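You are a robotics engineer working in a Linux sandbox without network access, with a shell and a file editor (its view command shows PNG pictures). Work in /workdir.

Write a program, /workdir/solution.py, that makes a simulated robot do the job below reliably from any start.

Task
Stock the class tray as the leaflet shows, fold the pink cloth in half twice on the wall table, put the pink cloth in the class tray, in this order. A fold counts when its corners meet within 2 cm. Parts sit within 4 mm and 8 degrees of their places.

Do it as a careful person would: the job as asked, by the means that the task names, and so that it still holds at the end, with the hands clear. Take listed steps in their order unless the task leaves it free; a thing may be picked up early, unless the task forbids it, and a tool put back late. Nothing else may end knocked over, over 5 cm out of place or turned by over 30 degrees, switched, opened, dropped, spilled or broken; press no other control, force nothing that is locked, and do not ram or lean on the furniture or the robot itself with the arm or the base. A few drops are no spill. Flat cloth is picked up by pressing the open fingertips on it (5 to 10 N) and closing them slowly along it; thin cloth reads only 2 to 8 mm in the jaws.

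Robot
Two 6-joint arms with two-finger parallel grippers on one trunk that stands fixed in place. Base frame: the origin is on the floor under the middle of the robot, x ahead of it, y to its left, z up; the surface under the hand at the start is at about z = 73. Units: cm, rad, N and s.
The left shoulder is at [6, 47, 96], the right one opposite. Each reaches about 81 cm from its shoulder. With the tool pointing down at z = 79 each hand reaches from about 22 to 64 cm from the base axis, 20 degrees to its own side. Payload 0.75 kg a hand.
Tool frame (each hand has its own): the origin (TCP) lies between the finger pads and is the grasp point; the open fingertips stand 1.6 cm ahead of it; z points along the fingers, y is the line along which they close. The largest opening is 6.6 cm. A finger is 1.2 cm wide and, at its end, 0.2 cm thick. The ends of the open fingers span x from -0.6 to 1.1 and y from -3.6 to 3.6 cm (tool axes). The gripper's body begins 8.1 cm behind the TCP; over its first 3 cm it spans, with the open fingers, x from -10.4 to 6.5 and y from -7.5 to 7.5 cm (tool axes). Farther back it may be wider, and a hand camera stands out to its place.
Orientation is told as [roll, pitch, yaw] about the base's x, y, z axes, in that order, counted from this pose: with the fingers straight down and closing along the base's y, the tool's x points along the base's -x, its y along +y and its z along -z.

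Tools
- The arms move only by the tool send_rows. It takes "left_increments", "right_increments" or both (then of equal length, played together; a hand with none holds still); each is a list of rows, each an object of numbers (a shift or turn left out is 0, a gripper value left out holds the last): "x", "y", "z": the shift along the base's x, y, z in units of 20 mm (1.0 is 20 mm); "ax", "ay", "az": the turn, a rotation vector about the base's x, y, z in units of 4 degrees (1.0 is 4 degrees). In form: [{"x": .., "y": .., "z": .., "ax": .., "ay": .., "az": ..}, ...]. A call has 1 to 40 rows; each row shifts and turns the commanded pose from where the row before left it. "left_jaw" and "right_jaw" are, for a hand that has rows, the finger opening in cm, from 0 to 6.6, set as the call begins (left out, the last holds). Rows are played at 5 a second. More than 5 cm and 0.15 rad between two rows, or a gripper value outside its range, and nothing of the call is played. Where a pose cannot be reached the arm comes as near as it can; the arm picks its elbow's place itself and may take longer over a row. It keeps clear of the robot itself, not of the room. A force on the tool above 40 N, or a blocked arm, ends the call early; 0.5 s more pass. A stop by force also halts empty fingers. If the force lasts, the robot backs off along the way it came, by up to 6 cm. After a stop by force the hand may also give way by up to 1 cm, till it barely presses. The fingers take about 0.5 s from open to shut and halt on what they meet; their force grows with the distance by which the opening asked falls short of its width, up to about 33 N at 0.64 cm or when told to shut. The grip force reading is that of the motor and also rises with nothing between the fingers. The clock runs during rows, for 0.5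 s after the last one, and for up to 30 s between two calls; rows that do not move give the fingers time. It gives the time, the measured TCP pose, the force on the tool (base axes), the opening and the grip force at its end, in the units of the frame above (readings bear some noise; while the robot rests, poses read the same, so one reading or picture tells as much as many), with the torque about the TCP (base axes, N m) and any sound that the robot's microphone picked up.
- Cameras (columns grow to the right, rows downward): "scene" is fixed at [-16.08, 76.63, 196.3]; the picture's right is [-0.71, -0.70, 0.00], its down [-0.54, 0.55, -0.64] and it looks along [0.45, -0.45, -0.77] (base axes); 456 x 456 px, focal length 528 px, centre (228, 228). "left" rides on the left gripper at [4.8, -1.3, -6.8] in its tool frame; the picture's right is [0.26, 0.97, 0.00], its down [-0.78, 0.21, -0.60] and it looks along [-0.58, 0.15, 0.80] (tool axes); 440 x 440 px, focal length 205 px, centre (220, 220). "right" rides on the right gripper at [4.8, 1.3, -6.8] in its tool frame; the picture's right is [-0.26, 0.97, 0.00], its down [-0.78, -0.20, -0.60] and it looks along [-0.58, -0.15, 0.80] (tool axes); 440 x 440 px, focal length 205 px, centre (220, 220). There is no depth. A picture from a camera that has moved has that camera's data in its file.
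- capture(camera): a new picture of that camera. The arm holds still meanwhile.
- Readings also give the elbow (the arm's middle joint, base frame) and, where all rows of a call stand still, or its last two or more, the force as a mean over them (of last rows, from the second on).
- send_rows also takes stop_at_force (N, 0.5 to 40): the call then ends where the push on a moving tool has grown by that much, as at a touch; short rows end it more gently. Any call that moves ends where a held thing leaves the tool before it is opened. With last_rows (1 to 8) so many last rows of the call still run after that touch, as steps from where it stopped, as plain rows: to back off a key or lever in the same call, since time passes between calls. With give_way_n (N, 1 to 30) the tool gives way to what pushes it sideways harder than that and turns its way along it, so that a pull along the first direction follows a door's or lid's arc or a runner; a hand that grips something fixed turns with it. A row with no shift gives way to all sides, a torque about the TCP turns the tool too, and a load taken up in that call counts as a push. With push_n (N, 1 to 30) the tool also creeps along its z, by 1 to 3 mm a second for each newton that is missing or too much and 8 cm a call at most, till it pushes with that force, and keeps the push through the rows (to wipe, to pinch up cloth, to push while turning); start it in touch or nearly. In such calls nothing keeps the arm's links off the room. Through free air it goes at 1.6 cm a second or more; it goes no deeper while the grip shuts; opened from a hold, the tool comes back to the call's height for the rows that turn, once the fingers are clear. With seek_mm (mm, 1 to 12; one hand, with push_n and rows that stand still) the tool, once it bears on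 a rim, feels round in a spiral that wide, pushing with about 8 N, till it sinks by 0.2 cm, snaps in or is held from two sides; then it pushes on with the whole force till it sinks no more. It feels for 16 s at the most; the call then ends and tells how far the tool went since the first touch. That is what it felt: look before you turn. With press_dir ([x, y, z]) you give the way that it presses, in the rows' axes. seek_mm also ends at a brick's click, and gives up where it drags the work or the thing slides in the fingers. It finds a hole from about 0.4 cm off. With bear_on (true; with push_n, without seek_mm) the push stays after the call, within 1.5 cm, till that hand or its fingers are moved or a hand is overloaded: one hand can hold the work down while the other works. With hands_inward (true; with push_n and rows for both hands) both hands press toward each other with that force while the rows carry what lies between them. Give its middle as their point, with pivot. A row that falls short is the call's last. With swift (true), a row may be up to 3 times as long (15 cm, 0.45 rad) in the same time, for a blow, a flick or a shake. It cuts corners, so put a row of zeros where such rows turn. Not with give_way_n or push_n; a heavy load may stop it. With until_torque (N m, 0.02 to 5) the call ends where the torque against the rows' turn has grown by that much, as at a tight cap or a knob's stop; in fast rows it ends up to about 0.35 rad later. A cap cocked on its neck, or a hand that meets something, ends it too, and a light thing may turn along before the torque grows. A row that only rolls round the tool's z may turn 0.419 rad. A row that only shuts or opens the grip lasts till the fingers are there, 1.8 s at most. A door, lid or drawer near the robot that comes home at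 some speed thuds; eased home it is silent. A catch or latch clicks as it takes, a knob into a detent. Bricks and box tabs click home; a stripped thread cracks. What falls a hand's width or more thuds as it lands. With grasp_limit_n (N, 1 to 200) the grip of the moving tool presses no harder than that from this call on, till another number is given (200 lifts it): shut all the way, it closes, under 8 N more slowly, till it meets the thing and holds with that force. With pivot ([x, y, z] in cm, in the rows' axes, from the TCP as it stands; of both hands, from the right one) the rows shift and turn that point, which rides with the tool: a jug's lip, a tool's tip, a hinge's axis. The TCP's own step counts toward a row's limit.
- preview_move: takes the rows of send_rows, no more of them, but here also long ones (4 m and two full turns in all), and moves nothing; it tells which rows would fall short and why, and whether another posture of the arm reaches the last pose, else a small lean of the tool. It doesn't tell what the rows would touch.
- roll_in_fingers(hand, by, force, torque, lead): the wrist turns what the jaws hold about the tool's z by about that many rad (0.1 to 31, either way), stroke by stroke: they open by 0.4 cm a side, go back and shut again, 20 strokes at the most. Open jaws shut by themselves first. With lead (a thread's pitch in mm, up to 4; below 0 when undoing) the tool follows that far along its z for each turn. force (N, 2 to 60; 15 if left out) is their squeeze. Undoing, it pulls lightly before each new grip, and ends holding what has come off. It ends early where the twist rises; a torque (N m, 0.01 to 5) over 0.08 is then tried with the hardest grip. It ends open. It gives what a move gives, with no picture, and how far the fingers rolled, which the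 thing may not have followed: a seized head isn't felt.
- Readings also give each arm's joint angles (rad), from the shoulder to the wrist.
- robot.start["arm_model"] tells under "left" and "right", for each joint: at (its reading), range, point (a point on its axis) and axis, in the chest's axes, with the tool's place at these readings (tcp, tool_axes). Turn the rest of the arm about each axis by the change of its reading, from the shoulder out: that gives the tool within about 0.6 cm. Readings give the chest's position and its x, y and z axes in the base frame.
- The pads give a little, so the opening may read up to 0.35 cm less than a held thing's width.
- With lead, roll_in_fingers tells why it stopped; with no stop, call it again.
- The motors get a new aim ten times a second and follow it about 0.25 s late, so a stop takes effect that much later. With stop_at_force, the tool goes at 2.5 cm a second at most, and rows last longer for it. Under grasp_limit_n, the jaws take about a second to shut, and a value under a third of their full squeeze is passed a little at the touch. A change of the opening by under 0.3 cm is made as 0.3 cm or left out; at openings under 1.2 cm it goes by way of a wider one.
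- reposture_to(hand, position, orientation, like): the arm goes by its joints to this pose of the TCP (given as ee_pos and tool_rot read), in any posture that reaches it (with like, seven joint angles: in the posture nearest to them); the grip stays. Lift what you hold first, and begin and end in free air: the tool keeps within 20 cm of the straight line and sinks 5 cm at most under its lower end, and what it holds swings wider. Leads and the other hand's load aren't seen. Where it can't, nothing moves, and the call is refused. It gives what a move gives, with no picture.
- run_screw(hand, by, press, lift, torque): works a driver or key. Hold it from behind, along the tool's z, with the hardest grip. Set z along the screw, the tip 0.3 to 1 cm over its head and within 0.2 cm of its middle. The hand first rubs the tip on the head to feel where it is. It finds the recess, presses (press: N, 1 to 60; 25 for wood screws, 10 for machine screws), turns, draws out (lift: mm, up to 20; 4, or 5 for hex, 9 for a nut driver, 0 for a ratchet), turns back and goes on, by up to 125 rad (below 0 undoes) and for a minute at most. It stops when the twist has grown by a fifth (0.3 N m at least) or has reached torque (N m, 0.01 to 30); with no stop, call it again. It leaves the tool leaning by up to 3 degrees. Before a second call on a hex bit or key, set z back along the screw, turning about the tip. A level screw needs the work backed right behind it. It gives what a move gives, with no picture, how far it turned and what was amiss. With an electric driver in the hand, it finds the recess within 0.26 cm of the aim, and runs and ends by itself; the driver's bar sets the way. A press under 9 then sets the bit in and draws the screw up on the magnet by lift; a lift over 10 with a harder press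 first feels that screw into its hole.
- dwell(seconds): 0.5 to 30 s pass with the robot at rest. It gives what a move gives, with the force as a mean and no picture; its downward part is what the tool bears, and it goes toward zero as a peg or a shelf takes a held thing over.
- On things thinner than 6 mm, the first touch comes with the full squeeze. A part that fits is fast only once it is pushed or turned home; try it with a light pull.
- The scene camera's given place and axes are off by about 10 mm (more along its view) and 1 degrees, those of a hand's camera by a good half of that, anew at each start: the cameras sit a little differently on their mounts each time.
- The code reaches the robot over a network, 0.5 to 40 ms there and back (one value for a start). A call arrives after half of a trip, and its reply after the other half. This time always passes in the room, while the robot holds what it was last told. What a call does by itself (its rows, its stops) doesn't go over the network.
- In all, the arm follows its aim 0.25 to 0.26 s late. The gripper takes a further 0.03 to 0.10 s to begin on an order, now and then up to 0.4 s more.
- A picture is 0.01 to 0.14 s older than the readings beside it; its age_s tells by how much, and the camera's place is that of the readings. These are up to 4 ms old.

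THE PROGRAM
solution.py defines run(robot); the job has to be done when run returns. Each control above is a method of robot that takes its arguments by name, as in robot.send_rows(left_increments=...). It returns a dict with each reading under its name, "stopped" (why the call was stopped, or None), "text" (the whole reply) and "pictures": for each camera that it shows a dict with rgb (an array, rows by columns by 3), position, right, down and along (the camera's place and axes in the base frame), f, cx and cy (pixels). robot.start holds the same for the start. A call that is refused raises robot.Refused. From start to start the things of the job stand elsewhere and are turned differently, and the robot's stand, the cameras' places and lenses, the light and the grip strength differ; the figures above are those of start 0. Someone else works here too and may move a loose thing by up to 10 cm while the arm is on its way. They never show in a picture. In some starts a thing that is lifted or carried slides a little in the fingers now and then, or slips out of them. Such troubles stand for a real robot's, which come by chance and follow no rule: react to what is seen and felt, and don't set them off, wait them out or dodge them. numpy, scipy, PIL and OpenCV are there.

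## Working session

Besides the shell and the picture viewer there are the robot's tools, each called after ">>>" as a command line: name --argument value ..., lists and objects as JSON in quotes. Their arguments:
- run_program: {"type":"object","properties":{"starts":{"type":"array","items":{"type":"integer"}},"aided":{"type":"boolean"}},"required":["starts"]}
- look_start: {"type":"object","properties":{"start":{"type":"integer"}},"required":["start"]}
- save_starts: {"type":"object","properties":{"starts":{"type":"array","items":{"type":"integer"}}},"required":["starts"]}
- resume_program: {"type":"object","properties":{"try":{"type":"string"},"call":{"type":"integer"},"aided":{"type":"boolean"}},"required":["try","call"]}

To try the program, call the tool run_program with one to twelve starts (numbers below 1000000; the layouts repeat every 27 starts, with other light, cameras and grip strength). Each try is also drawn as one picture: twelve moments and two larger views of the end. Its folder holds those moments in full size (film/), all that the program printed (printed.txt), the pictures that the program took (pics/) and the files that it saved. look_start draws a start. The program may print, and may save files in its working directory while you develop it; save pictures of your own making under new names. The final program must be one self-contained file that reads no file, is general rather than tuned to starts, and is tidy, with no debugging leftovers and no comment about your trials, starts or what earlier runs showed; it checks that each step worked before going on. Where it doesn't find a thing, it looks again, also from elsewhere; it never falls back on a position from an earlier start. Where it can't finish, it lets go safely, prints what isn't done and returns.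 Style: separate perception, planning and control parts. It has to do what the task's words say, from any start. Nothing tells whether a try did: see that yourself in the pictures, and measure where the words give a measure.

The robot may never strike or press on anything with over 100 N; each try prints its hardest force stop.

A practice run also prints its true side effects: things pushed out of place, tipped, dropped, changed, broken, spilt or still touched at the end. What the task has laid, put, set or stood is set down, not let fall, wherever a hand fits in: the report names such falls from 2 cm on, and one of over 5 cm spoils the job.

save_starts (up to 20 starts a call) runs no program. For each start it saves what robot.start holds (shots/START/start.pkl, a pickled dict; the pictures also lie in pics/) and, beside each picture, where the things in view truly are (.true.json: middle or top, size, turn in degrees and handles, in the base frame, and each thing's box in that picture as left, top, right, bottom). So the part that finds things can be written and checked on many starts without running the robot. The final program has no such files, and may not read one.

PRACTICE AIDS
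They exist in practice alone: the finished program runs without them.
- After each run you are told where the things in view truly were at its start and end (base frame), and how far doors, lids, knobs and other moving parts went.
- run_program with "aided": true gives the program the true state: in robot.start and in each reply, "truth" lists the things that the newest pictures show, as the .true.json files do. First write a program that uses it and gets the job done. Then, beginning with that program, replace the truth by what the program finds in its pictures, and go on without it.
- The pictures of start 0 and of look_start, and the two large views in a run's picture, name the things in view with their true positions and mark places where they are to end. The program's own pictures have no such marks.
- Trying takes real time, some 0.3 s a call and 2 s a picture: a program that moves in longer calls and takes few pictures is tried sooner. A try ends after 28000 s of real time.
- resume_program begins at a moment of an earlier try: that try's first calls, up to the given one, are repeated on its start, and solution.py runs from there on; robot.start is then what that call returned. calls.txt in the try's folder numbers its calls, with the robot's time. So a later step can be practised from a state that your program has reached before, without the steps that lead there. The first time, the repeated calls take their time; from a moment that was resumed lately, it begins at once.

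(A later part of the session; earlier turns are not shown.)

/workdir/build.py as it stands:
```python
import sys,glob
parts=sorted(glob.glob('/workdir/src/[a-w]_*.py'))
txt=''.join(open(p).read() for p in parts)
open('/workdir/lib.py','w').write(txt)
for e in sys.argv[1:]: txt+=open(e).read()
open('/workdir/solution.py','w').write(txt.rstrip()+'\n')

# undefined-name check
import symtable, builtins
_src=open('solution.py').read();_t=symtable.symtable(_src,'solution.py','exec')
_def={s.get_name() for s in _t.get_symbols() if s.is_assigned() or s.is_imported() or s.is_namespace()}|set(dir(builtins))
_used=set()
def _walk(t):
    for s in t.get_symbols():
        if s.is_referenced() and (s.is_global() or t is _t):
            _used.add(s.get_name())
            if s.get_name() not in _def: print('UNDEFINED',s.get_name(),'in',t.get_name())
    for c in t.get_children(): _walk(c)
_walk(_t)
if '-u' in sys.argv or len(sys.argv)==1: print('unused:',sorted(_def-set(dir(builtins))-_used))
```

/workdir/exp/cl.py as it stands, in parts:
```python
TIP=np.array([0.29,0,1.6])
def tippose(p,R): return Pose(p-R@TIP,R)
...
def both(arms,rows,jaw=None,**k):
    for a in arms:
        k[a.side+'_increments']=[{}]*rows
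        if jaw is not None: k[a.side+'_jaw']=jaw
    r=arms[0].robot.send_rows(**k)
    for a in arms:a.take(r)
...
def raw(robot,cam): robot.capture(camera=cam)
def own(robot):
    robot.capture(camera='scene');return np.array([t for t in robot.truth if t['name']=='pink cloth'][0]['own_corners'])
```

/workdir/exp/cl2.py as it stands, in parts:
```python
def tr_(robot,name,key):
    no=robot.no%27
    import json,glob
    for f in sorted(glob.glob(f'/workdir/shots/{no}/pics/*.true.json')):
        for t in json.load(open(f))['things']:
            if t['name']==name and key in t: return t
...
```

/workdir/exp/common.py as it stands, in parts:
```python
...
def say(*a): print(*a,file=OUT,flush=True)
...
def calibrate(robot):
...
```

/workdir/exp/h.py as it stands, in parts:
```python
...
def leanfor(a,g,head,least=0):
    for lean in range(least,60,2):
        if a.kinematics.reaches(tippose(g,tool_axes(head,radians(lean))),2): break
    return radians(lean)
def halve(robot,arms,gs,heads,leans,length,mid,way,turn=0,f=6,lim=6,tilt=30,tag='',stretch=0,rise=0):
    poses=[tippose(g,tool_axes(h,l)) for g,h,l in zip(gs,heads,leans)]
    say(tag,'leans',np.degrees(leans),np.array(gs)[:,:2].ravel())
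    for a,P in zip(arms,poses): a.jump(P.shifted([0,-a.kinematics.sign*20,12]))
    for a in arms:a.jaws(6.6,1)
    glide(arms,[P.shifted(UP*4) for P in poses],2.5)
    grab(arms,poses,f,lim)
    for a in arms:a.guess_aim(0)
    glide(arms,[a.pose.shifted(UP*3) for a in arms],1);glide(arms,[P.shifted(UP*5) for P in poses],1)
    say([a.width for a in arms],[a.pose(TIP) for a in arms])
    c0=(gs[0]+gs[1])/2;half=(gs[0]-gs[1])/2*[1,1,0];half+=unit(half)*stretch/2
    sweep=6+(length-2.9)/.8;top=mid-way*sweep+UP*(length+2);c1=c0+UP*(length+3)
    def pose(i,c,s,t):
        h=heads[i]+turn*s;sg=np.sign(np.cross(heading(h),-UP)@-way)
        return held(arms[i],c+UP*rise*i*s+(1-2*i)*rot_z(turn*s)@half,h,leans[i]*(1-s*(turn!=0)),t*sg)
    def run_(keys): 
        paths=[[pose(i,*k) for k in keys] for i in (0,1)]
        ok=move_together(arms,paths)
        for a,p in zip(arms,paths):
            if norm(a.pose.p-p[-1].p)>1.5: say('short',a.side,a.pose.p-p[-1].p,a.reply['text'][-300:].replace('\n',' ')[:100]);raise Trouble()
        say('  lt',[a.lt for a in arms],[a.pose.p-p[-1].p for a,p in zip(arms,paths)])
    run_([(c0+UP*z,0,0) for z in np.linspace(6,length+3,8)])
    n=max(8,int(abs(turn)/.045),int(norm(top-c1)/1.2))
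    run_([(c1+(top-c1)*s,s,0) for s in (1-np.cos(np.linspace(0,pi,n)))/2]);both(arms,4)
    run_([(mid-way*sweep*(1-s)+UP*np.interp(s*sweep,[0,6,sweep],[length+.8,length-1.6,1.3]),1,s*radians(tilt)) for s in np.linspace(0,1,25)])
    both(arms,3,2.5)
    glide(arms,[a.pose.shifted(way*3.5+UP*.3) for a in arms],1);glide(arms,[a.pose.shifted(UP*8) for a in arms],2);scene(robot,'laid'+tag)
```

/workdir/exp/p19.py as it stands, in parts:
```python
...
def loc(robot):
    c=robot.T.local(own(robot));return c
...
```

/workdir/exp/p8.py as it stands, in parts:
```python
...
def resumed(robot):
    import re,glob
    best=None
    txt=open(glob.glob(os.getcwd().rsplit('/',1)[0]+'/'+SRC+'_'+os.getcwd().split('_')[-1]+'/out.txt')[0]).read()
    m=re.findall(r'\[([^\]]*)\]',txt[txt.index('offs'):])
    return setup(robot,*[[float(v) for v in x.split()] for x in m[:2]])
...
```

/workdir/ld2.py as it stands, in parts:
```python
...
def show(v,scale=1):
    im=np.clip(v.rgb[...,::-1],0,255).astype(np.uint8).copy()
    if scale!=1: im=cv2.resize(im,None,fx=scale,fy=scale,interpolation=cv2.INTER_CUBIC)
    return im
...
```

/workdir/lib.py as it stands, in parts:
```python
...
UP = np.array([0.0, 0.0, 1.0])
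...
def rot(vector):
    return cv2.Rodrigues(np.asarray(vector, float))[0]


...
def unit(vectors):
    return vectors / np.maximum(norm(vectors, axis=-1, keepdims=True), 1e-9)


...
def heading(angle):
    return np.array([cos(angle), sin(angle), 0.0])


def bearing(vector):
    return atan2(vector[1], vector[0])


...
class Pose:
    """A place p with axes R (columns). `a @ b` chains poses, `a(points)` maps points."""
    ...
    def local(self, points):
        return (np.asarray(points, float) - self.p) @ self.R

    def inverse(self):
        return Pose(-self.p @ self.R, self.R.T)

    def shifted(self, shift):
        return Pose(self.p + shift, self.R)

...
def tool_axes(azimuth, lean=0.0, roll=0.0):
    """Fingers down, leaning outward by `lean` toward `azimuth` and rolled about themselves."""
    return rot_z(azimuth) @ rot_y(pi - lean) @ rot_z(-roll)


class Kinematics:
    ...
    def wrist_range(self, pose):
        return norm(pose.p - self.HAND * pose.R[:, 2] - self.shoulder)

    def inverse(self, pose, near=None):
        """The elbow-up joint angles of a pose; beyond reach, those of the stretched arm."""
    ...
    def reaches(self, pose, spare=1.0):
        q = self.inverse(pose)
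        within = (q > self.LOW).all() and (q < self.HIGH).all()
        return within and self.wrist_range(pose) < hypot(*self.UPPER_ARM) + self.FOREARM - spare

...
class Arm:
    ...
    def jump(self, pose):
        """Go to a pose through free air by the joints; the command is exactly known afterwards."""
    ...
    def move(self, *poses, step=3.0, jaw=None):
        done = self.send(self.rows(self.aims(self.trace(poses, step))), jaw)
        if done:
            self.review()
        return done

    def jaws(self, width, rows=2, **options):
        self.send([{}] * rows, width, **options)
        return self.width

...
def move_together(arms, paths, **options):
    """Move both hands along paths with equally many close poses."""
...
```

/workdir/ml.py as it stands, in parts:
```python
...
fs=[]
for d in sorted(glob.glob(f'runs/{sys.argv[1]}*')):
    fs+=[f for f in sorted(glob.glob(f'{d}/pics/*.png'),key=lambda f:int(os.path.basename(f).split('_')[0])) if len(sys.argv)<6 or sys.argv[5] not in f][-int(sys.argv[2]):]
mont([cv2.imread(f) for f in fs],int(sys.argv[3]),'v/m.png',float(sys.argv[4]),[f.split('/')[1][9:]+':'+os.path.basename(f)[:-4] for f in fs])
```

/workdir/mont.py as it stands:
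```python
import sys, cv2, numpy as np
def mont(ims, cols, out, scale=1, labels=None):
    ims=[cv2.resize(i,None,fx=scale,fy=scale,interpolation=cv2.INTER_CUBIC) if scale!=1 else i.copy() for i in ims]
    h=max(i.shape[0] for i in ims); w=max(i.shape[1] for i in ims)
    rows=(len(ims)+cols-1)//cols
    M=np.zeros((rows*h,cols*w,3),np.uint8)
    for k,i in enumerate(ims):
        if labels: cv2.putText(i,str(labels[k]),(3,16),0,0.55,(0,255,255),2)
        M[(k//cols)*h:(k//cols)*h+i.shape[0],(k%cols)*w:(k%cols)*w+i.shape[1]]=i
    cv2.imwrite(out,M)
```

```bash
cd /workdir; python - <<'E'
s=open('exp/h.py').read()
s=s.replace("rise=0):","rise=0,keep=False):")
s=s.replace("""both(arms,3,2.5)
""","""arms=arms[:1] if keep else arms;both(arms,3,2.5)
""")
s=s.replace("""    for lean in range(least,60,2):
        if a.kinematics.reaches(tippose(g,tool_axes(head,radians(lean))),2): break
""","""    sg=np.sign(heading(head)@(g-a.kinematics.shoulder))
    for lean in np.arange(least,60,2)*sg:
        if a.kinematics.reaches(tippose(g,tool_axes(head,radians(lean))),2): break
""")
s+='''
def reachy(a,p,A,spare=1.5,local=None):
    """axes A, leaning away from the shoulder as far as needed"""
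    ax=np.cross(heading(bearing(p-a.kinematics.shoulder)),UP)
    for l in np.radians(np.arange(0,70,1.)):
        B=rot(ax*l)@A;P=Pose(p-B@(TIP if local is None else local),B)
        if a.kinematics.wrist_range(P)<60.55-spare and a.kinematics.inverse(P)[1]<1.17: break
    return P
def fm(c): return ' | '.join(' '.join(f'{v:.1f}' for v in p) for p in c)+f" spread {norm(c[:,None]-c,axis=2).max():.1f}"
def keyed(keys,n):
    keys=np.array(keys,float);s=np.linspace(0,len(keys)-1,n+1)[1:]
    return np.array([np.interp(s,np.arange(len(keys)),k) for k in keys.T]).T
'''
open('exp/h.py','w').write(s)
E
cat > exp/p20.py <<'E'
SRC='043'
def go(robot):
    no=int(os.getcwd().split('start')[-1]);robot.no=no%27
    tt=tr_(robot,'class tray','centre');robot.rim=rim=tt['centre'][1]+11.5+8*abs(sin(radians(tt['yaw']+90)));edge=tr_(robot,'wall table','top')['top'][0]-22.85
    if robot.start['t']>5: L,R=resumed(robot)
    else:
        L,R,c=calibrate(robot);NL,NR,FR,FL=c;yaw=bearing(FL+FR-NL-NR);ex=heading(yaw);ey=np.cross(UP,ex)
        gs=[(NL+FL)/2-ey*2.2,(NR+FR)/2+ey*2.2];hs=[yaw-pi/2,yaw-pi/2]
        halve(robot,(L,R),gs,hs,[leanfor(a,g,h) for a,g,h in zip((L,R),gs,hs)],10.85,np.array([max(edge,31.5)+4,rim+3.5+16.7,73.1]),-heading(0),-yaw,tilt=35,stretch=-.5,keep=True)
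        say('resume',robot.n)
    swing(robot,L,R)
def swing(robot,L,R):
    c=own(robot);S=Pose(np.r_[((c[0]+c[3])/2)[:2],73]);loc=lambda:S.local(own(robot));say('laid',fm(S.local(c)),S.local(R.pose(TIP)))
    def LP(p,lean,r,yaw=0): return reachy(L,S(p),tool_axes(radians(yaw-90),radians(lean),pi-radians(r)),1.3)
    L.jump(LP([-6,8,10],65,0));L.jaws(6.6,1)
    def RP(x,y,z,h,t,lean): return reachy(R,S([x,y,z]),rot([radians(lean),0,0])@rot([0,-radians(t),0])@tool_axes(radians(h)))
    p0=S.local(R.pose(TIP))
    R.move(*[RP(*k) for k in keyed([(*p0,-90,35,0),(-8,-30,7,-90,15,0),(-4,-27,12,-60,0,0),(-2,-21,16,0,0,10),(-3,-14,18,50,0,20)],24)],step=3);raw(robot,'left');say('apex',fm(loc()),robot.n)
    R.move(*[RP(*k) for k in keyed([(-3,-14,18,50,0,20),(-7,-9,19,90,0,35)],7)],step=3);R.jaws(0,4);raw(robot,'left');raw(robot,'right');c=loc();say('hang',fm(c),S.local(R.pose(TIP)),robot.n)
    g=c[1:3].mean(0);top=S.local(R.pose(TIP));g=g+unit(top-g)*2.0;g[1]=c[1:3,1].min()-2.3
    lean=65
    L.move(LP(g+[0,6,2.5],lean,0));raw(robot,'left');L.move(LP(g,lean,0),step=1);raw(robot,'left');L.jaws(0,6);raw(robot,'left');say('grip',L.width,S.local(L.pose(TIP)),fm(loc()),robot.n)
    w=norm(g-top)-.3;xo=-2.0;n=14
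    kl=keyed([(*g,lean,0),(*((g+[xo,-10,13])/2+[1.5,0,-1]),60,45),(xo,-10,13,55,90)],n)
    pl=[LP(k[:3],k[3],k[4]) for k in kl];pr=[]
    for k,a in zip(kl,np.linspace(0,1,n+1)[1:]):
        d=unit(top-g);d=unit(d*cos(a*pi/2)+np.array([-1,0,0])*sin(a*pi/2));pr.append(RP(*(k[:3]+d*w),90,20*a,35+10*a))
    def go2(pl,pr):
        move_together((L,R),(pl,pr));say('  err',L.pose.p-pl[-1].p,R.pose.p-pr[-1].p)
        if max(norm(L.pose.p-pl[-1].p),norm(R.pose.p-pr[-1].p))>1.5: say(L.reply['text'][:300])
    go2(pl,pr);raw(robot,'left');c=loc();say('spread',fm(c),S.local(L.pose(TIP)),robot.n)
    off=c[1:3].mean(0)-S.local(L.pose(TIP));e=(c[0]+c[3])/2;goal=np.array([e[0]-off[0],e[1]-2.3,1.2])
    kl=keyed([(xo,-10,13),(goal[0],goal[1]-4,9),(goal[0],goal[1]-1,4.5),goal],14)
    go2([LP(k,55-5*a,90) for k,a in zip(kl,np.linspace(0,1,14))],[RP(*(k+[-w,0,1.2*a]),90,20,45) for k,a in zip(kl,np.linspace(0,1,14))]);raw(robot,'left');say('down',fm(loc()),S.local(L.pose(TIP)),robot.n)
    R.jaws(2.5,3);R.move(R.pose.shifted([-3.5,0,1]),step=1);R.move(R.pose.shifted([0,-10,10]));say('right off',fm(loc()))
    L.jaws(1.5,3);L.move(L.pose.shifted([0,3.5,0]),step=1);L.move(L.pose.shifted([0,2,8]));raw(robot,'left');say('done',fm(loc()))
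E
python build.py exp/common.py exp/cl.py exp/cl2.py exp/p8.py exp/h.py exp/p20.py
```

```text
(no output)
```

>>> run_program --starts '[0,7,13]' --aided true

```text
start 0: the program ran to its end; ended at 77 s after 52 calls; force stops 0; side effects: class cloth is still touched; picture: runs/043_start0/film.png
truly, at the start (base frame, cm): class tray middle [53.4, -29.7, 76.4], turned -93.0 degrees; ribbon spool middle [43.7, 37.9, 74.5], turned 152.0 degrees; ribbon spool middle [48.1, 51.1, 74.2], turned -62.0 degrees; ribbon spool middle [45.3, 25.8, 73.9], turned 90.0 degrees; ribbon spool middle [36.4, 48.5, 74.4], turned -161.0 degrees; ribbon spool middle [73.2, 49.2, 73.9], turned -35.0 degrees; stamen tube middle [35.3, 34.2, 76.4], turned -33.0 degrees; stamen tube middle [38.0, 26.5, 73.9], turned 175.0 degrees; stamen tube middle [51.9, 33.8, 77.0], turned -110.0 degrees; stamen tube middle [72.5, 34.0, 76.4], turned -66.0 degrees; tint pot middle [57.7, 36.3, 75.7], turned -70.0 degrees; tint pot middle [59.5, 43.9, 75.7], turned 123.0 degrees; pink cloth middle [49.1, 2.8, 73.1], its own corners [[35.4, 19.5, 73.1], [35.0, -13.7, 73.1], [62.6, -13.5, 73.1], [63.2, 18.7, 73.1]], 98% lying open; wall table top [56.0, 5.0, 73.0], turned -90.0 degrees; class tray top [47.6, -29.4, 73.5], turned -93.0 degrees
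truly, at the end (base frame, cm): class tray middle [53.4, -29.7, 76.4], turned -93.0 degrees; ribbon spool middle [43.7, 37.9, 74.5], turned 152.0 degrees; ribbon spool middle [48.1, 51.1, 74.2], turned -62.0 degrees; ribbon spool middle [45.3, 25.8, 73.9], turned 90.0 degrees; ribbon spool middle [36.4, 48.5, 74.4], turned -161.0 degrees; ribbon spool middle [73.2, 49.2, 73.9], turned -35.0 degrees; stamen tube middle [35.3, 34.2, 76.4], turned -33.0 degrees; stamen tube middle [38.0, 26.5, 73.9], turned 175.0 degrees; stamen tube middle [51.9, 33.8, 77.0], turned -110.0 degrees; stamen tube middle [72.5, 34.0, 76.4], turned -66.0 degrees; tint pot middle [57.7, 36.3, 75.7], turned -70.0 degrees; tint pot middle [59.5, 43.9, 75.7], turned 123.0 degrees; pink cloth middle [44.2, 2.6, 74.2], its own corners [[49.6, 19.6, 73.1], [49.6, -14.3, 73.1], [49.7, -14.0, 73.1], [49.9, 19.1, 73.1]], 44% lying open; wall table top [56.0, 5.0, 73.0], turned -90.0 degrees; class tray top [47.6, -29.4, 73.5], turned -93.0 degrees; parts board middle [52.2, 39.5, 74.1], turned -90.0 degrees

start 7: the program ran to its end; ended at 78 s after 52 calls; force stops 0; side effects: class cloth is still touched; picture: runs/043_start7/film.png
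truly, at the start (base frame, cm): class tray middle [54.5, -26.7, 76.4], turned -91.0 degrees; ribbon spool middle [42.5, 40.8, 74.5], turned -166.0 degrees; ribbon spool middle [68.8, 44.5, 73.9], turned -164.0 degrees; ribbon spool middle [32.8, 49.5, 74.5], turned 48.0 degrees; ribbon spool middle [31.1, 57.0, 73.9], turned -33.0 degrees; ribbon spool middle [52.8, 47.0, 74.5], turned -5.0 degrees; stamen tube middle [53.0, 30.0, 76.4], turned -48.0 degrees; stamen tube middle [38.2, 56.5, 76.4], turned -63.0 degrees; stamen tube middle [51.9, 41.3, 77.0], turned -133.0 degrees; stamen tube middle [69.1, 54.1, 76.4], turned -60.0 degrees; tint pot middle [43.9, 56.0, 75.1], turned -10.0 degrees; tint pot middle [46.6, 31.4, 74.3], turned 5.0 degrees; pink cloth middle [42.4, 10.4, 73.1], its own corners [[28.1, 26.6, 73.1], [28.8, -6.6, 73.1], [56.5, -5.4, 73.1], [56.0, 26.7, 73.1]], 98% lying open; wall table top [51.1, 10.0, 73.0], turned -90.0 degrees; class tray top [48.8, -26.6, 73.5], turned -91.0 degrees; parts board middle [47.2, 44.5, 74.1], turned -90.0 degrees
truly, at the end (base frame, cm): class tray middle [54.5, -26.7, 76.4], turned -91.0 degrees; ribbon spool middle [42.5, 40.8, 74.5], turned -166.0 degrees; ribbon spool middle [68.8, 44.5, 73.9], turned -164.0 degrees; ribbon spool middle [32.8, 49.5, 74.5], turned 48.0 degrees; ribbon spool middle [31.1, 57.0, 73.9], turned -33.0 degrees; ribbon spool middle [52.8, 47.0, 74.5], turned -5.0 degrees; stamen tube middle [53.0, 30.0, 76.4], turned -48.0 degrees; stamen tube middle [38.2, 56.5, 76.4], turned -63.0 degrees; stamen tube middle [51.9, 41.3, 77.0], turned -133.0 degrees; stamen tube middle [69.1, 54.1, 76.4], turned -60.0 degrees; tint pot middle [43.9, 56.0, 75.1], turned -10.0 degrees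; tint pot middle [46.6, 31.4, 74.3], turned 5.0 degrees; pink cloth middle [42.4, 5.2, 74.3], its own corners [[47.7, 22.3, 73.1], [47.8, -11.6, 73.1], [48.1, -11.5, 73.1], [47.9, 21.6, 73.1]], 44% lying open; wall table top [51.1, 10.0, 73.0], turned -90.0 degrees; class tray top [48.8, -26.6, 73.5], turned -91.0 degrees; parts board middle [47.2, 44.5, 74.1], turned -90.0 degrees

start 13: the program ran to its end; ended at 79 s after 52 calls; force stops 0; side effects: class cloth is still touched; picture: runs/043_start13/film.png
truly, at the start (base frame, cm): class tray middle [49.8, -35.0, 76.4], turned -93.0 degrees; ribbon spool middle [53.2, 26.9, 74.5], turned -4.0 degrees; ribbon spool middle [38.9, 22.3, 73.9], turned 3.0 degrees; ribbon spool middle [31.1, 46.6, 73.9], turned 155.0 degrees; ribbon spool middle [31.3, 27.0, 74.4], turned 111.0 degrees; ribbon spool middle [33.9, 35.4, 74.5], turned -179.0 degrees; stamen tube middle [39.1, 35.0, 77.0], turned 158.0 degrees; stamen tube middle [41.8, 42.7, 77.0], turned -175.0 degrees; stamen tube middle [48.2, 41.3, 77.0], turned -66.0 degrees; stamen tube middle [67.5, 32.1, 76.4], turned -87.0 degrees; tint pot middle [69.3, 43.5, 75.1], turned -131.0 degrees; tint pot middle [65.2, 28.9, 74.3], turned 94.0 degrees; pink cloth middle [42.9, -2.8, 73.1], its own corners [[29.1, 13.8, 73.1], [28.8, -19.4, 73.1], [56.5, -19.0, 73.1], [56.9, 13.1, 73.1]], 100% lying open; wall table top [51.0, 0.0, 73.0], turned -90.0 degrees; class tray top [44.1, -34.7, 73.5], turned -93.0 degrees; parts board middle [47.2, 34.5, 74.1], turned -90.0 degrees
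truly, at the end (base frame, cm): class tray middle [49.8, -35.0, 76.4], turned -93.0 degrees; ribbon spool middle [53.2, 26.9, 74.5], turned -4.0 degrees; ribbon spool middle [38.9, 22.3, 73.9], turned 3.0 degrees; ribbon spool middle [31.3, 27.0, 74.4], turned 111.0 degrees; stamen tube middle [39.1, 35.0, 77.0], turned 158.0 degrees; stamen tube middle [41.8, 42.7, 77.0], turned -175.0 degrees; stamen tube middle [48.2, 41.3, 77.0], turned -66.0 degrees; stamen tube middle [67.5, 32.1, 76.4], turned -87.0 degrees; tint pot middle [69.3, 43.5, 75.1], turned -131.0 degrees; tint pot middle [65.2, 28.9, 74.3], turned 94.0 degrees; pink cloth middle [43.2, -2.5, 74.2], its own corners [[48.1, 14.4, 73.1], [48.3, -19.5, 73.1], [48.6, -18.2, 73.1], [48.4, 14.5, 73.2]], 46% lying open; wall table top [51.0, 0.0, 73.0], turned -90.0 degrees; class tray top [44.1, -34.7, 73.5], turned -93.0 degrees; parts board middle [47.2, 34.5, 74.1], turned -90.0 degrees; leaflet middle [68.0, 2.1, 87.7], turned -91.0 degrees
```

```bash
cd /workdir; cat > show.py <<'E'
import sys,glob,cv2,os
from mont import mont
# show.py run lastN cols scale [only] [from-marker]
fs=[]
for d in sorted(glob.glob(f'runs/{sys.argv[1]}*')):
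    t=open(d+'/out.txt').read();print('==',d);print('\n'.join(l[:200] for l in t[max(0,t.find('resume')):].splitlines()))
    fs+=[f for f in sorted(glob.glob(f'{d}/pics/*.png'),key=lambda f:int(os.path.basename(f).split('_')[0])) if len(sys.argv)<6 or any(k in f for k in sys.argv[5].split(','))][-int(sys.argv[2]):]
mont([cv2.imread(f) for f in fs],int(sys.argv[3]),'v/m.png',float(sys.argv[4]),[f.split('/')[1][9:]+':'+os.path.basename(f)[:-4] for f in fs])
E
python show.py 043 8 8 .55 left
```

```text
== runs/043_start0
offs [-0.49  0.03 -0.13  1.6   0.56  3.83] [-0.18  0.18 -0.47  0.63  0.9   0.78] corners [ 35.29  19.21  34.9  -13.78  62.58 -13.85  63.16  18.58] 35.4 19.5 73.1 | 35.0 -13.7 73.1 | 62.6 -13.5 73.1 | 
 leans [ 0. -0.] [ 49.2   16.69  48.77 -11.61]
grab [9.2, 9.8] [0.25, 0.25] [0.19, 0.25] [array([ 0.6 , -0.51, -0.05]), array([ 0.05,  0.14, -0.11])] [-0.1, 0.1]
[0.19, 0.25] [array([49.17, 16.87, 78.09]), array([ 49.13, -11.32,  78.79])]
  lt [array([0., 0.]), array([-0.,  0.])] [array([-0.15,  0.12, -0.03]), array([-0.28,  0.12, -0.31])]
  lt [array([0., 0.]), array([-0.42,  2.25])] [array([ 0.18, -0.01, -0.39]), array([-0.04,  0.  , -0.32])]
no pose right [ 41.1  -11.49  77.59] [-0.   26.25] [ 0.94  0.59  1.73 -0.65  0.64  3.01]
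no pose right [ 40.43 -11.49  77.06] [-0.   27.71] [ 0.96  0.6   1.77 -0.72  0.62  3.1 ]
no pose right [ 39.77 -11.49  76.52] [-0.   29.17] [ 0.99  0.6   1.8  -0.8   0.6  -3.09]
short left [ 2.75 -0.25  2.06] oint 6 at its end (1 is at the shoulder); short by 1.5 cm and 0.052 rad) left joints allow a turn ab
^^^^^^^^^^^^^^^^^^^^^^^^^^^^^^^^^^^^^^^^^^^^^
  File "solution.py", line 843, in halve
    run_([(mid-way*sweep*(1-s)+UP*np.interp(s*sweep,[0,6,sweep],[length+.8,length-1.6,1.3]),1,s*radians(tilt)) for s in np.linspace(0,1,25)])
    ~~~~^^^^^^^^^^^^^^^^^^^^^^^^^^^^^^^^^^^^^^^^^^^^^^^^^^^^^^^^^^^^^^^^^^^^^^^^^^^^^^^^^^^^^^^^^^^^^^^^^^^^^^^^^^^^^^^^^^^^^^^^^^^^^^^^^^^^^
  File "solution.py", line 838, in run_
    if norm(a.pose.p-p[-1].p)>1.5: say('short',a.side,a.pose.p-p[-1].p,a.reply['text'][-300:].replace('\n',' ')[:100]);raise Trouble()
                                                                                                                       ^^^^^^^^^^^^^^^
<run_path>.Trouble

== runs/043_start13
offs [ 0.39 -0.41  0.25 -0.54 -0.78  4.3 ] [ 0.29  0.38 -0.35 -1.69  0.2   0.33] corners [ 29.28  13.79  28.83 -19.66  56.6  -19.72  57.25  12.98] 29.1 13.8 73.1 | 28.8 -19.4 73.1 | 56.5 -19.0 73.1 | 
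 leans [ 0. -0.] [ 43.23  11.18  42.75 -17.49]
grab [9.5, 10.1] [0.48, 0.32] [0.48, 0.32] [array([-0.01, -0.07,  0.27]), array([ 0.09,  0.3 , -0.03])] [0.4, 0.6]
[0.24, 0.16] [array([43.32, 11.1 , 78.26]), array([ 42.98, -17.52,  78.4 ])]
  lt [array([0., 0.]), array([-0.,  0.])] [array([ 0.04, -0.07, -0.05]), array([-0.15, -0.28, -0.53])]
  lt [array([0., 0.]), array([-0.,  0.])] [array([-0.14,  0.06, -0.11]), array([ 0.11, -0.05,  0.15])]
no pose right [ 39.47 -16.97  77.59] [-0.   26.25] [ 0.89  0.47  1.97 -0.76  0.52  3.1 ]
no pose right [ 38.8  -16.97  77.06] [-0.   27.71] [ 0.92  0.48  2.   -0.86  0.51 -3.06]
short left [3.51 0.26 2.8 ] int 6 at its end (1 is at the shoulder); short by 1.1 cm and 0.035 rad) left joints allow a turn abo
^^^^^^^^^^^^^^^^^^^^^^^^^^^^^^^^^^^^^^^^^^^^^
  File "solution.py", line 843, in halve
    run_([(mid-way*sweep*(1-s)+UP*np.interp(s*sweep,[0,6,sweep],[length+.8,length-1.6,1.3]),1,s*radians(tilt)) for s in np.linspace(0,1,25)])
    ~~~~^^^^^^^^^^^^^^^^^^^^^^^^^^^^^^^^^^^^^^^^^^^^^^^^^^^^^^^^^^^^^^^^^^^^^^^^^^^^^^^^^^^^^^^^^^^^^^^^^^^^^^^^^^^^^^^^^^^^^^^^^^^^^^^^^^^^^
  File "solution.py", line 838, in run_
    if norm(a.pose.p-p[-1].p)>1.5: say('short',a.side,a.pose.p-p[-1].p,a.reply['text'][-300:].replace('\n',' ')[:100]);raise Trouble()
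                                                                                                                       ^^^^^^^^^^^^^^^
<run_path>.Trouble

== runs/043_start7
offs [ 1.4   0.03 -0.28 -1.83 -1.83 -2.21] [-2.03 -0.37  0.49  3.07  2.33  3.48] corners [28.67 26.51 28.8  -6.78 56.49 -6.35 56.73 26.3 ] 28.1 26.6 73.1 | 28.8 -6.6 73.1 | 56.5 -5.4 73.1 | 56.0 26.7 
 leans [ 0. -0.] [42.71 24.21 42.64 -4.36]
grab [13.3, 9.1] [0.29, 0.25] [0.29, 0.25] [array([ 0.28, -0.07,  0.17]), array([0.08, 0.29, 0.06])] [0.2, -0.0]
[0.29, 0.25] [array([42.67, 24.17, 78.21]), array([42.35, -4.6 , 77.76])]
  lt [array([0., 0.]), array([-0.,  0.])] [array([-0.19, -0.25, -0.21]), array([0.36, 0.22, 0.33])]
  lt [array([0., 0.]), array([-0.59,  2.8 ])] [array([0.03, 0.11, 0.21]), array([-0.11, -0.05, -0.65])]
no pose right [39.4  -8.9  77.59] [-0.   26.25] [ 1.01  0.62  1.68 -0.63  0.69  3.04]
no pose right [38.73 -8.9  77.06] [-0.   27.71] [ 1.03  0.63  1.71 -0.7   0.67  3.13]
no pose right [38.07 -8.9  76.52] [-0.   29.17] [ 1.05  0.63  1.73 -0.77  0.66 -3.07]
short left [ 2.83 -0.29  2.3 ] joint 6 at its end (1 is at the shoulder); short by 1.8 cm and 0.087 rad) left joints allow a turn a
^^^^^^^^^^^^^^^^^^^^^^^^^^^^^^^^^^^^^^^^^^^^^
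  File "solution.py", line 843, in halve
    run_([(mid-way*sweep*(1-s)+UP*np.interp(s*sweep,[0,6,sweep],[length+.8,length-1.6,1.3]),1,s*radians(tilt)) for s in np.linspace(0,1,25)])
    ~~~~^^^^^^^^^^^^^^^^^^^^^^^^^^^^^^^^^^^^^^^^^^^^^^^^^^^^^^^^^^^^^^^^^^^^^^^^^^^^^^^^^^^^^^^^^^^^^^^^^^^^^^^^^^^^^^^^^^^^^^^^^^^^^^^^^^^^^
  File "solution.py", line 838, in run_
    if norm(a.pose.p-p[-1].p)>1.5: say('short',a.side,a.pose.p-p[-1].p,a.reply['text'][-300:].replace('\n',' ')[:100]);raise Trouble()
                                                                                                                       ^^^^^^^^^^^^^^^
<run_path>.Trouble
```

View /workdir/v/m.png

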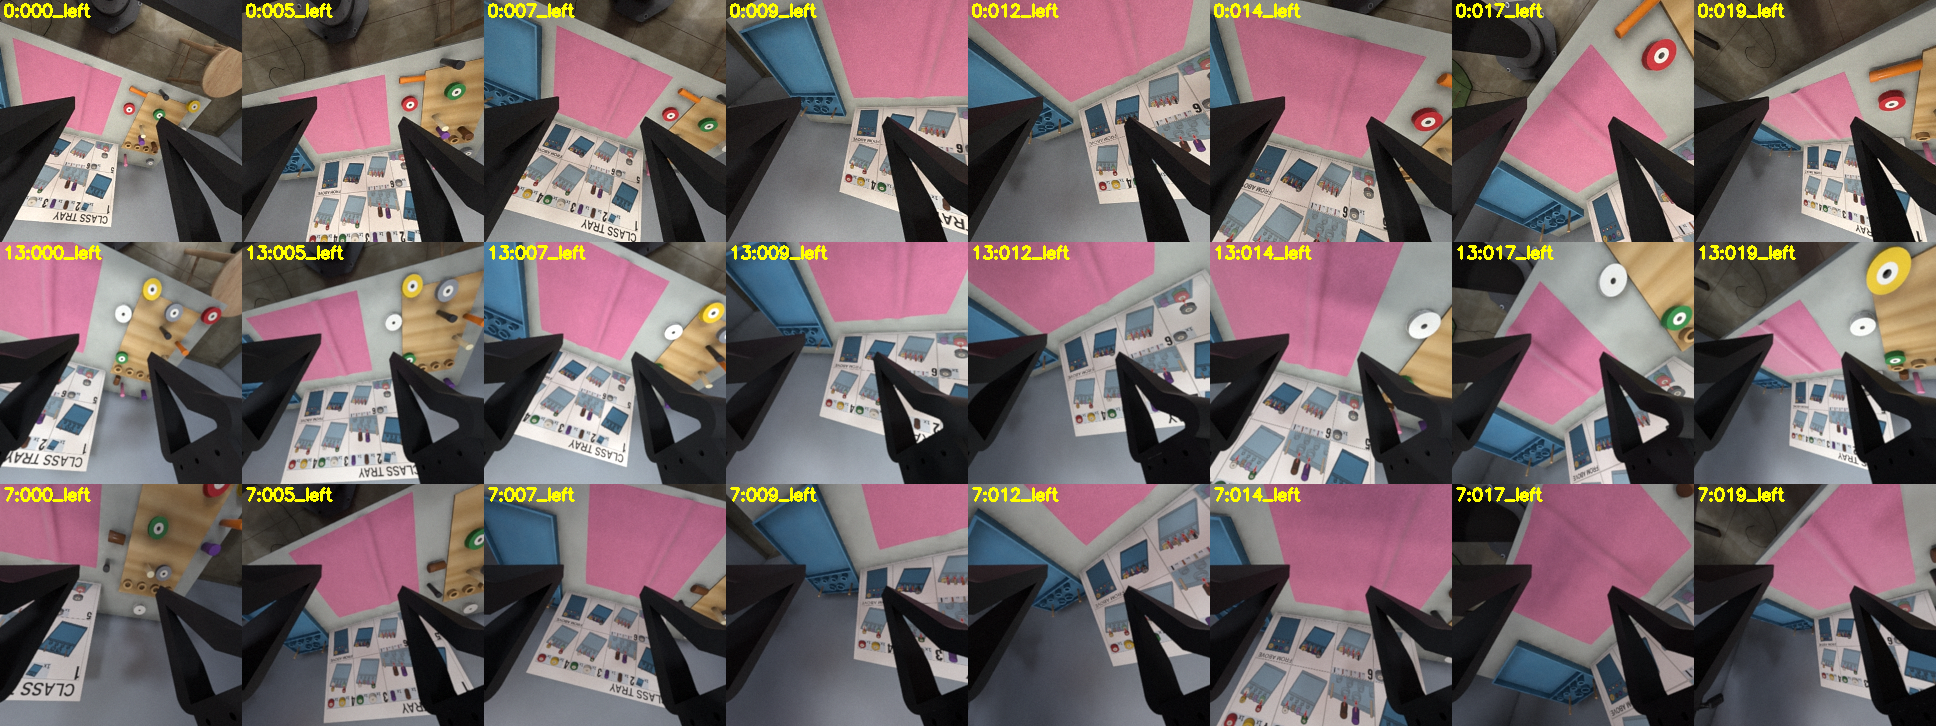

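```bash
cd /workdir; sed -i 's/leans\[i\]\*(1-s\*(turn!=0)),t\*sg)/leans[i]*(1-s*(turn!=0)),t*sg*(1-keep*i))/' exp/h.py; sed -i "s/SRC='043'/SRC='044'/; s/keyed(\[(\*p0,-90,35,0),(-8,-30,7,-90,15,0)/keyed([(*p0,-90,0,0),(-8,-30,7,-90,0,0)/; s/stretch=-.5,keep=True/stretch=-.5,keep=True,rise=.7/" exp/p20.py; python build.py exp/common.py exp/cl.py exp/cl2.py exp/p8.py exp/h.py exp/p20.py
```

```text
(no output)
```

>>> run_program --starts '[0,7,13]' --aided true

```text
start 0: the program ran to its end; ended at 118 s after 89 calls; force stops 0; side effects: none; picture: runs/044_start0/film.png
truly, at the start (base frame, cm): class tray middle [53.4, -29.7, 76.4], turned -93.0 degrees; ribbon spool middle [43.7, 37.9, 74.5], turned 152.0 degrees; ribbon spool middle [48.1, 51.1, 74.2], turned -62.0 degrees; ribbon spool middle [45.3, 25.8, 73.9], turned 90.0 degrees; ribbon spool middle [36.4, 48.5, 74.4], turned -161.0 degrees; ribbon spool middle [73.2, 49.2, 73.9], turned -35.0 degrees; stamen tube middle [35.3, 34.2, 76.4], turned -33.0 degrees; stamen tube middle [38.0, 26.5, 73.9], turned 175.0 degrees; stamen tube middle [51.9, 33.8, 77.0], turned -110.0 degrees; stamen tube middle [72.5, 34.0, 76.4], turned -66.0 degrees; tint pot middle [57.7, 36.3, 75.7], turned -70.0 degrees; tint pot middle [59.5, 43.9, 75.7], turned 123.0 degrees; pink cloth middle [49.1, 2.8, 73.1], its own corners [[35.4, 19.5, 73.1], [35.0, -13.7, 73.1], [62.6, -13.5, 73.1], [63.2, 18.7, 73.1]], 98% lying open; wall table top [56.0, 5.0, 73.0], turned -90.0 degrees; class tray top [47.6, -29.4, 73.5], turned -93.0 degrees
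truly, at the end (base frame, cm): class tray middle [53.4, -29.7, 76.4], turned -93.0 degrees; ribbon spool middle [43.7, 37.9, 74.5], turned 152.0 degrees; ribbon spool middle [48.1, 51.1, 74.2], turned -62.0 degrees; ribbon spool middle [45.4, 27.1, 73.9], turned 90.0 degrees; ribbon spool middle [36.4, 48.5, 74.4], turned -161.0 degrees; ribbon spool middle [73.2, 49.2, 73.9], turned -35.0 degrees; stamen tube middle [35.3, 34.2, 76.4], turned -33.0 degrees; stamen tube middle [38.0, 26.5, 73.9], turned 175.0 degrees; stamen tube middle [51.9, 33.8, 77.0], turned -110.0 degrees; stamen tube middle [72.5, 34.0, 76.4], turned -66.0 degrees; tint pot middle [57.7, 36.3, 75.7], turned -70.0 degrees; tint pot middle [59.5, 43.9, 75.7], turned 123.0 degrees; pink cloth middle [42.2, 12.0, 73.6], its own corners [[47.5, 20.1, 73.1], [47.7, 20.6, 73.7], [47.7, 20.2, 73.4], [48.0, 19.7, 73.1]], 24% lying open; wall table top [56.0, 5.0, 73.0], turned -90.0 degrees; class tray top [47.6, -29.4, 73.5], turned -93.0 degrees; parts board middle [52.2, 39.5, 74.1], turned -90.0 degrees

start 7: the program ran to its end; ended at 119 s after 89 calls; force stops 0; side effects: none; picture: runs/044_start7/film.png
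truly, at the start (base frame, cm): class tray middle [54.5, -26.7, 76.4], turned -91.0 degrees; ribbon spool middle [42.5, 40.8, 74.5], turned -166.0 degrees; ribbon spool middle [68.8, 44.5, 73.9], turned -164.0 degrees; ribbon spool middle [32.8, 49.5, 74.5], turned 48.0 degrees; ribbon spool middle [31.1, 57.0, 73.9], turned -33.0 degrees; ribbon spool middle [52.8, 47.0, 74.5], turned -5.0 degrees; stamen tube middle [53.0, 30.0, 76.4], turned -48.0 degrees; stamen tube middle [38.2, 56.5, 76.4], turned -63.0 degrees; stamen tube middle [51.9, 41.3, 77.0], turned -133.0 degrees; stamen tube middle [69.1, 54.1, 76.4], turned -60.0 degrees; tint pot middle [43.9, 56.0, 75.1], turned -10.0 degrees; tint pot middle [46.6, 31.4, 74.3], turned 5.0 degrees; pink cloth middle [42.4, 10.4, 73.1], its own corners [[28.1, 26.6, 73.1], [28.8, -6.6, 73.1], [56.5, -5.4, 73.1], [56.0, 26.7, 73.1]], 98% lying open; wall table top [51.1, 10.0, 73.0], turned -90.0 degrees; class tray top [48.8, -26.6, 73.5], turned -91.0 degrees; parts board middle [47.2, 44.5, 74.1], turned -90.0 degrees
truly, at the end (base frame, cm): class tray middle [54.5, -26.7, 76.4], turned -91.0 degrees; ribbon spool middle [42.5, 40.8, 74.5], turned -166.0 degrees; ribbon spool middle [68.8, 44.5, 73.9], turned -164.0 degrees; ribbon spool middle [32.8, 49.5, 74.5], turned 48.0 degrees; ribbon spool middle [31.1, 57.0, 73.9], turned -33.0 degrees; ribbon spool middle [52.8, 47.0, 74.5], turned -5.0 degrees; stamen tube middle [53.0, 30.0, 76.4], turned -48.0 degrees; stamen tube middle [38.2, 56.5, 76.4], turned -63.0 degrees; stamen tube middle [51.9, 41.3, 77.0], turned -133.0 degrees; stamen tube middle [69.1, 54.1, 76.4], turned -60.0 degrees; tint pot middle [43.9, 56.0, 75.1], turned -10.0 degrees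; tint pot middle [46.9, 32.8, 74.3], turned -1.0 degrees; pink cloth middle [40.1, 15.1, 73.8], its own corners [[45.9, 22.9, 73.1], [46.3, 23.5, 73.4], [46.2, 21.7, 73.4], [46.1, 22.6, 73.1]], 23% lying open; wall table top [51.1, 10.0, 73.0], turned -90.0 degrees; class tray top [48.8, -26.6, 73.5], turned -91.0 degrees; parts board middle [47.2, 44.5, 74.1], turned -90.0 degrees

start 13: the program ran to its end; ended at 122 s after 89 calls; force stops 0; side effects: none; picture: runs/044_start13/film.png
truly, at the start (base frame, cm): class tray middle [49.8, -35.0, 76.4], turned -93.0 degrees; ribbon spool middle [53.2, 26.9, 74.5], turned -4.0 degrees; ribbon spool middle [38.9, 22.3, 73.9], turned 3.0 degrees; ribbon spool middle [31.1, 46.6, 73.9], turned 155.0 degrees; ribbon spool middle [31.3, 27.0, 74.4], turned 111.0 degrees; ribbon spool middle [33.9, 35.4, 74.5], turned -179.0 degrees; stamen tube middle [39.1, 35.0, 77.0], turned 158.0 degrees; stamen tube middle [41.8, 42.7, 77.0], turned -175.0 degrees; stamen tube middle [48.2, 41.3, 77.0], turned -66.0 degrees; stamen tube middle [67.5, 32.1, 76.4], turned -87.0 degrees; tint pot middle [69.3, 43.5, 75.1], turned -131.0 degrees; tint pot middle [65.2, 28.9, 74.3], turned 94.0 degrees; pink cloth middle [42.9, -2.8, 73.1], its own corners [[29.1, 13.8, 73.1], [28.8, -19.4, 73.1], [56.5, -19.0, 73.1], [56.9, 13.1, 73.1]], 100% lying open; wall table top [51.0, 0.0, 73.0], turned -90.0 degrees; class tray top [44.1, -34.7, 73.5], turned -93.0 degrees; parts board middle [47.2, 34.5, 74.1], turned -90.0 degrees
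truly, at the end (base frame, cm): class tray middle [49.8, -35.0, 76.4], turned -93.0 degrees; ribbon spool middle [53.2, 26.9, 74.5], turned -4.0 degrees; ribbon spool middle [38.9, 22.3, 73.9], turned 3.0 degrees; ribbon spool middle [31.1, 46.6, 73.9], turned 155.0 degrees; ribbon spool middle [31.3, 27.0, 74.4], turned 111.0 degrees; ribbon spool middle [33.9, 35.4, 74.5], turned -179.0 degrees; stamen tube middle [37.1, 38.7, 74.5], turned -153.0 degrees; stamen tube middle [41.8, 42.7, 77.0], turned -175.0 degrees; stamen tube middle [48.2, 41.3, 77.0], turned -66.0 degrees; stamen tube middle [67.5, 32.1, 76.4], turned -87.0 degrees; tint pot middle [69.3, 43.5, 75.1], turned -131.0 degrees; tint pot middle [65.2, 28.9, 74.3], turned 94.0 degrees; pink cloth middle [41.2, 8.9, 73.5], its own corners [[46.0, 17.5, 73.1], [46.6, 17.0, 73.5], [46.0, 18.4, 73.1], [46.1, 17.2, 73.1]], 24% lying open; wall table top [51.0, 0.0, 73.0], turned -90.0 degrees; class tray top [44.1, -34.7, 73.5], turned -93.0 degrees; parts board middle [47.2, 34.5, 74.1], turned -90.0 degrees
```

```bash
cd /workdir; python show.py 044 8 8 .55 left
```

```text
== runs/044_start0
resume 56
laid -0.2 0.2 0.1 | -1.1 -33.6 0.1 | -0.5 -33.4 0.1 | 0.1 -0.2 0.1 spread 33.8 [-10.6  -30.46   2.24]
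apex -0.5 -0.1 0.1 | 2.9 -11.2 8.9 | 2.0 -11.9 8.8 | -0.1 -0.5 0.1 spread 14.9 62
hang -0.5 -0.1 0.1 | -5.8 -1.4 11.3 | -5.8 -2.4 11.0 | -0.1 -0.5 0.1 spread 12.6 [-6.94 -9.07 19.31] 67
grip 0.19 [-5.73 -4.81 12.55] -0.5 -0.1 0.1 | -5.1 -1.7 11.3 | -6.2 -2.5 10.9 | -0.1 -0.5 0.1 spread 12.6 74
  err [ 0.11  0.08 -0.07] [-0.2   0.06 -0.66]
spread -0.5 -0.1 0.1 | 0.5 -8.4 14.6 | 0.6 -8.7 13.6 | -0.1 -0.5 0.1 spread 16.7 [-1.89 -9.92 12.93] 77
  err [-0.07  0.06 -0.11] [0.07 0.08 0.01]
down -0.5 -0.1 0.1 | -0.6 -1.4 3.1 | -0.5 -0.9 1.3 | 0.0 -0.5 0.1 spread 3.3 [-2.8  -2.54  1.09] 80
right off -0.5 -0.1 0.1 | -0.4 -1.2 3.0 | -0.2 -0.9 1.3 | 0.0 -0.5 0.1 spread 3.1
done -0.5 0.7 0.1 | -0.2 1.2 0.7 | -0.2 0.8 0.4 | 0.0 0.3 0.1 spread 1.1
== runs/044_start13
resume 56
laid -0.0 0.2 0.1 | -1.2 -33.7 0.1 | -1.1 -33.4 0.1 | 0.1 -0.2 0.1 spread 33.9 [-11.03 -30.99   2.19]
apex -0.2 0.1 0.1 | 2.2 -12.5 8.0 | 1.2 -12.8 8.2 | -0.1 -0.3 0.1 spread 15.3 62
hang -0.2 0.1 0.1 | -5.0 -2.7 9.5 | -5.8 -1.4 10.6 | -0.1 -0.3 0.1 spread 12.0 [-7.   -9.23 18.72] 67
grip 0.2 [-5.52 -5.11 11.51] -0.2 0.1 0.1 | -4.9 -2.8 9.7 | -5.4 -1.5 10.7 | -0.1 -0.3 0.1 spread 11.9 74
  err [0.07 0.08 0.03] [0.1  0.07 0.21]
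spread -0.2 0.1 0.1 | 0.5 -8.9 13.8 | 0.4 -7.2 14.2 | -0.1 -0.3 0.1 spread 16.4 [-1.93 -9.92 13.03] 77
  err [-0.11 -0.19  0.25] [-0.12 -0.07  0.17]
down -0.2 0.1 0.1 | -0.2 -1.7 2.2 | -0.4 0.1 2.7 | -0.1 -0.2 0.1 spread 2.8 [-2.64 -2.59  1.46] 80
right off -0.2 0.1 0.1 | -0.1 -1.7 2.1 | -0.2 0.1 2.7 | -0.0 -0.2 0.1 spread 2.7
done -0.5 3.7 0.1 | 0.1 3.2 0.5 | -0.5 4.6 0.1 | -0.4 3.4 0.1 spread 1.6
== runs/044_start7
resume 56
laid -0.0 0.2 0.1 | -0.4 -33.8 0.1 | -0.2 -33.5 0.1 | 0.1 -0.2 0.1 spread 34.0 [-10.61 -31.06   2.28]
apex -0.0 0.2 0.1 | 2.6 -10.6 8.3 | 1.5 -12.0 8.1 | 0.1 -0.2 0.1 spread 14.7 62
hang -0.0 0.2 0.1 | -7.4 -2.3 9.2 | -6.6 -3.5 8.9 | 0.1 -0.2 0.1 spread 12.0 [-7.17 -9.25 18.08] 67
grip 0.18 [-6.97 -5.81 10.59] -0.0 0.2 0.1 | -6.9 -2.0 9.1 | -7.8 -3.9 8.5 | 0.2 -0.2 0.1 spread 12.1 74
  err [ 0.01  0.02 -0.1 ] [0.   0.19 0.93]
spread -0.0 0.2 0.1 | 0.2 -7.7 14.7 | -0.0 -8.5 12.4 | 0.2 -0.2 0.1 spread 16.6 [-1.99 -9.98 12.89] 77
  err [ 0.08  0.1  -0.01] [0.04 0.01 0.63]
down -0.0 0.2 0.1 | 0.2 0.0 3.1 | 0.1 -0.9 1.0 | 0.2 -0.2 0.1 spread 3.0 [-1.91 -2.2   1.19] 80
right off -0.0 0.2 0.1 | 0.2 0.0 3.1 | 0.2 -0.9 1.0 | 0.2 -0.2 0.1 spread 3.0
done -0.1 0.7 0.1 | 0.2 1.3 0.4 | 0.2 -0.5 0.4 | 0.1 0.4 0.1 spread 1.8
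```

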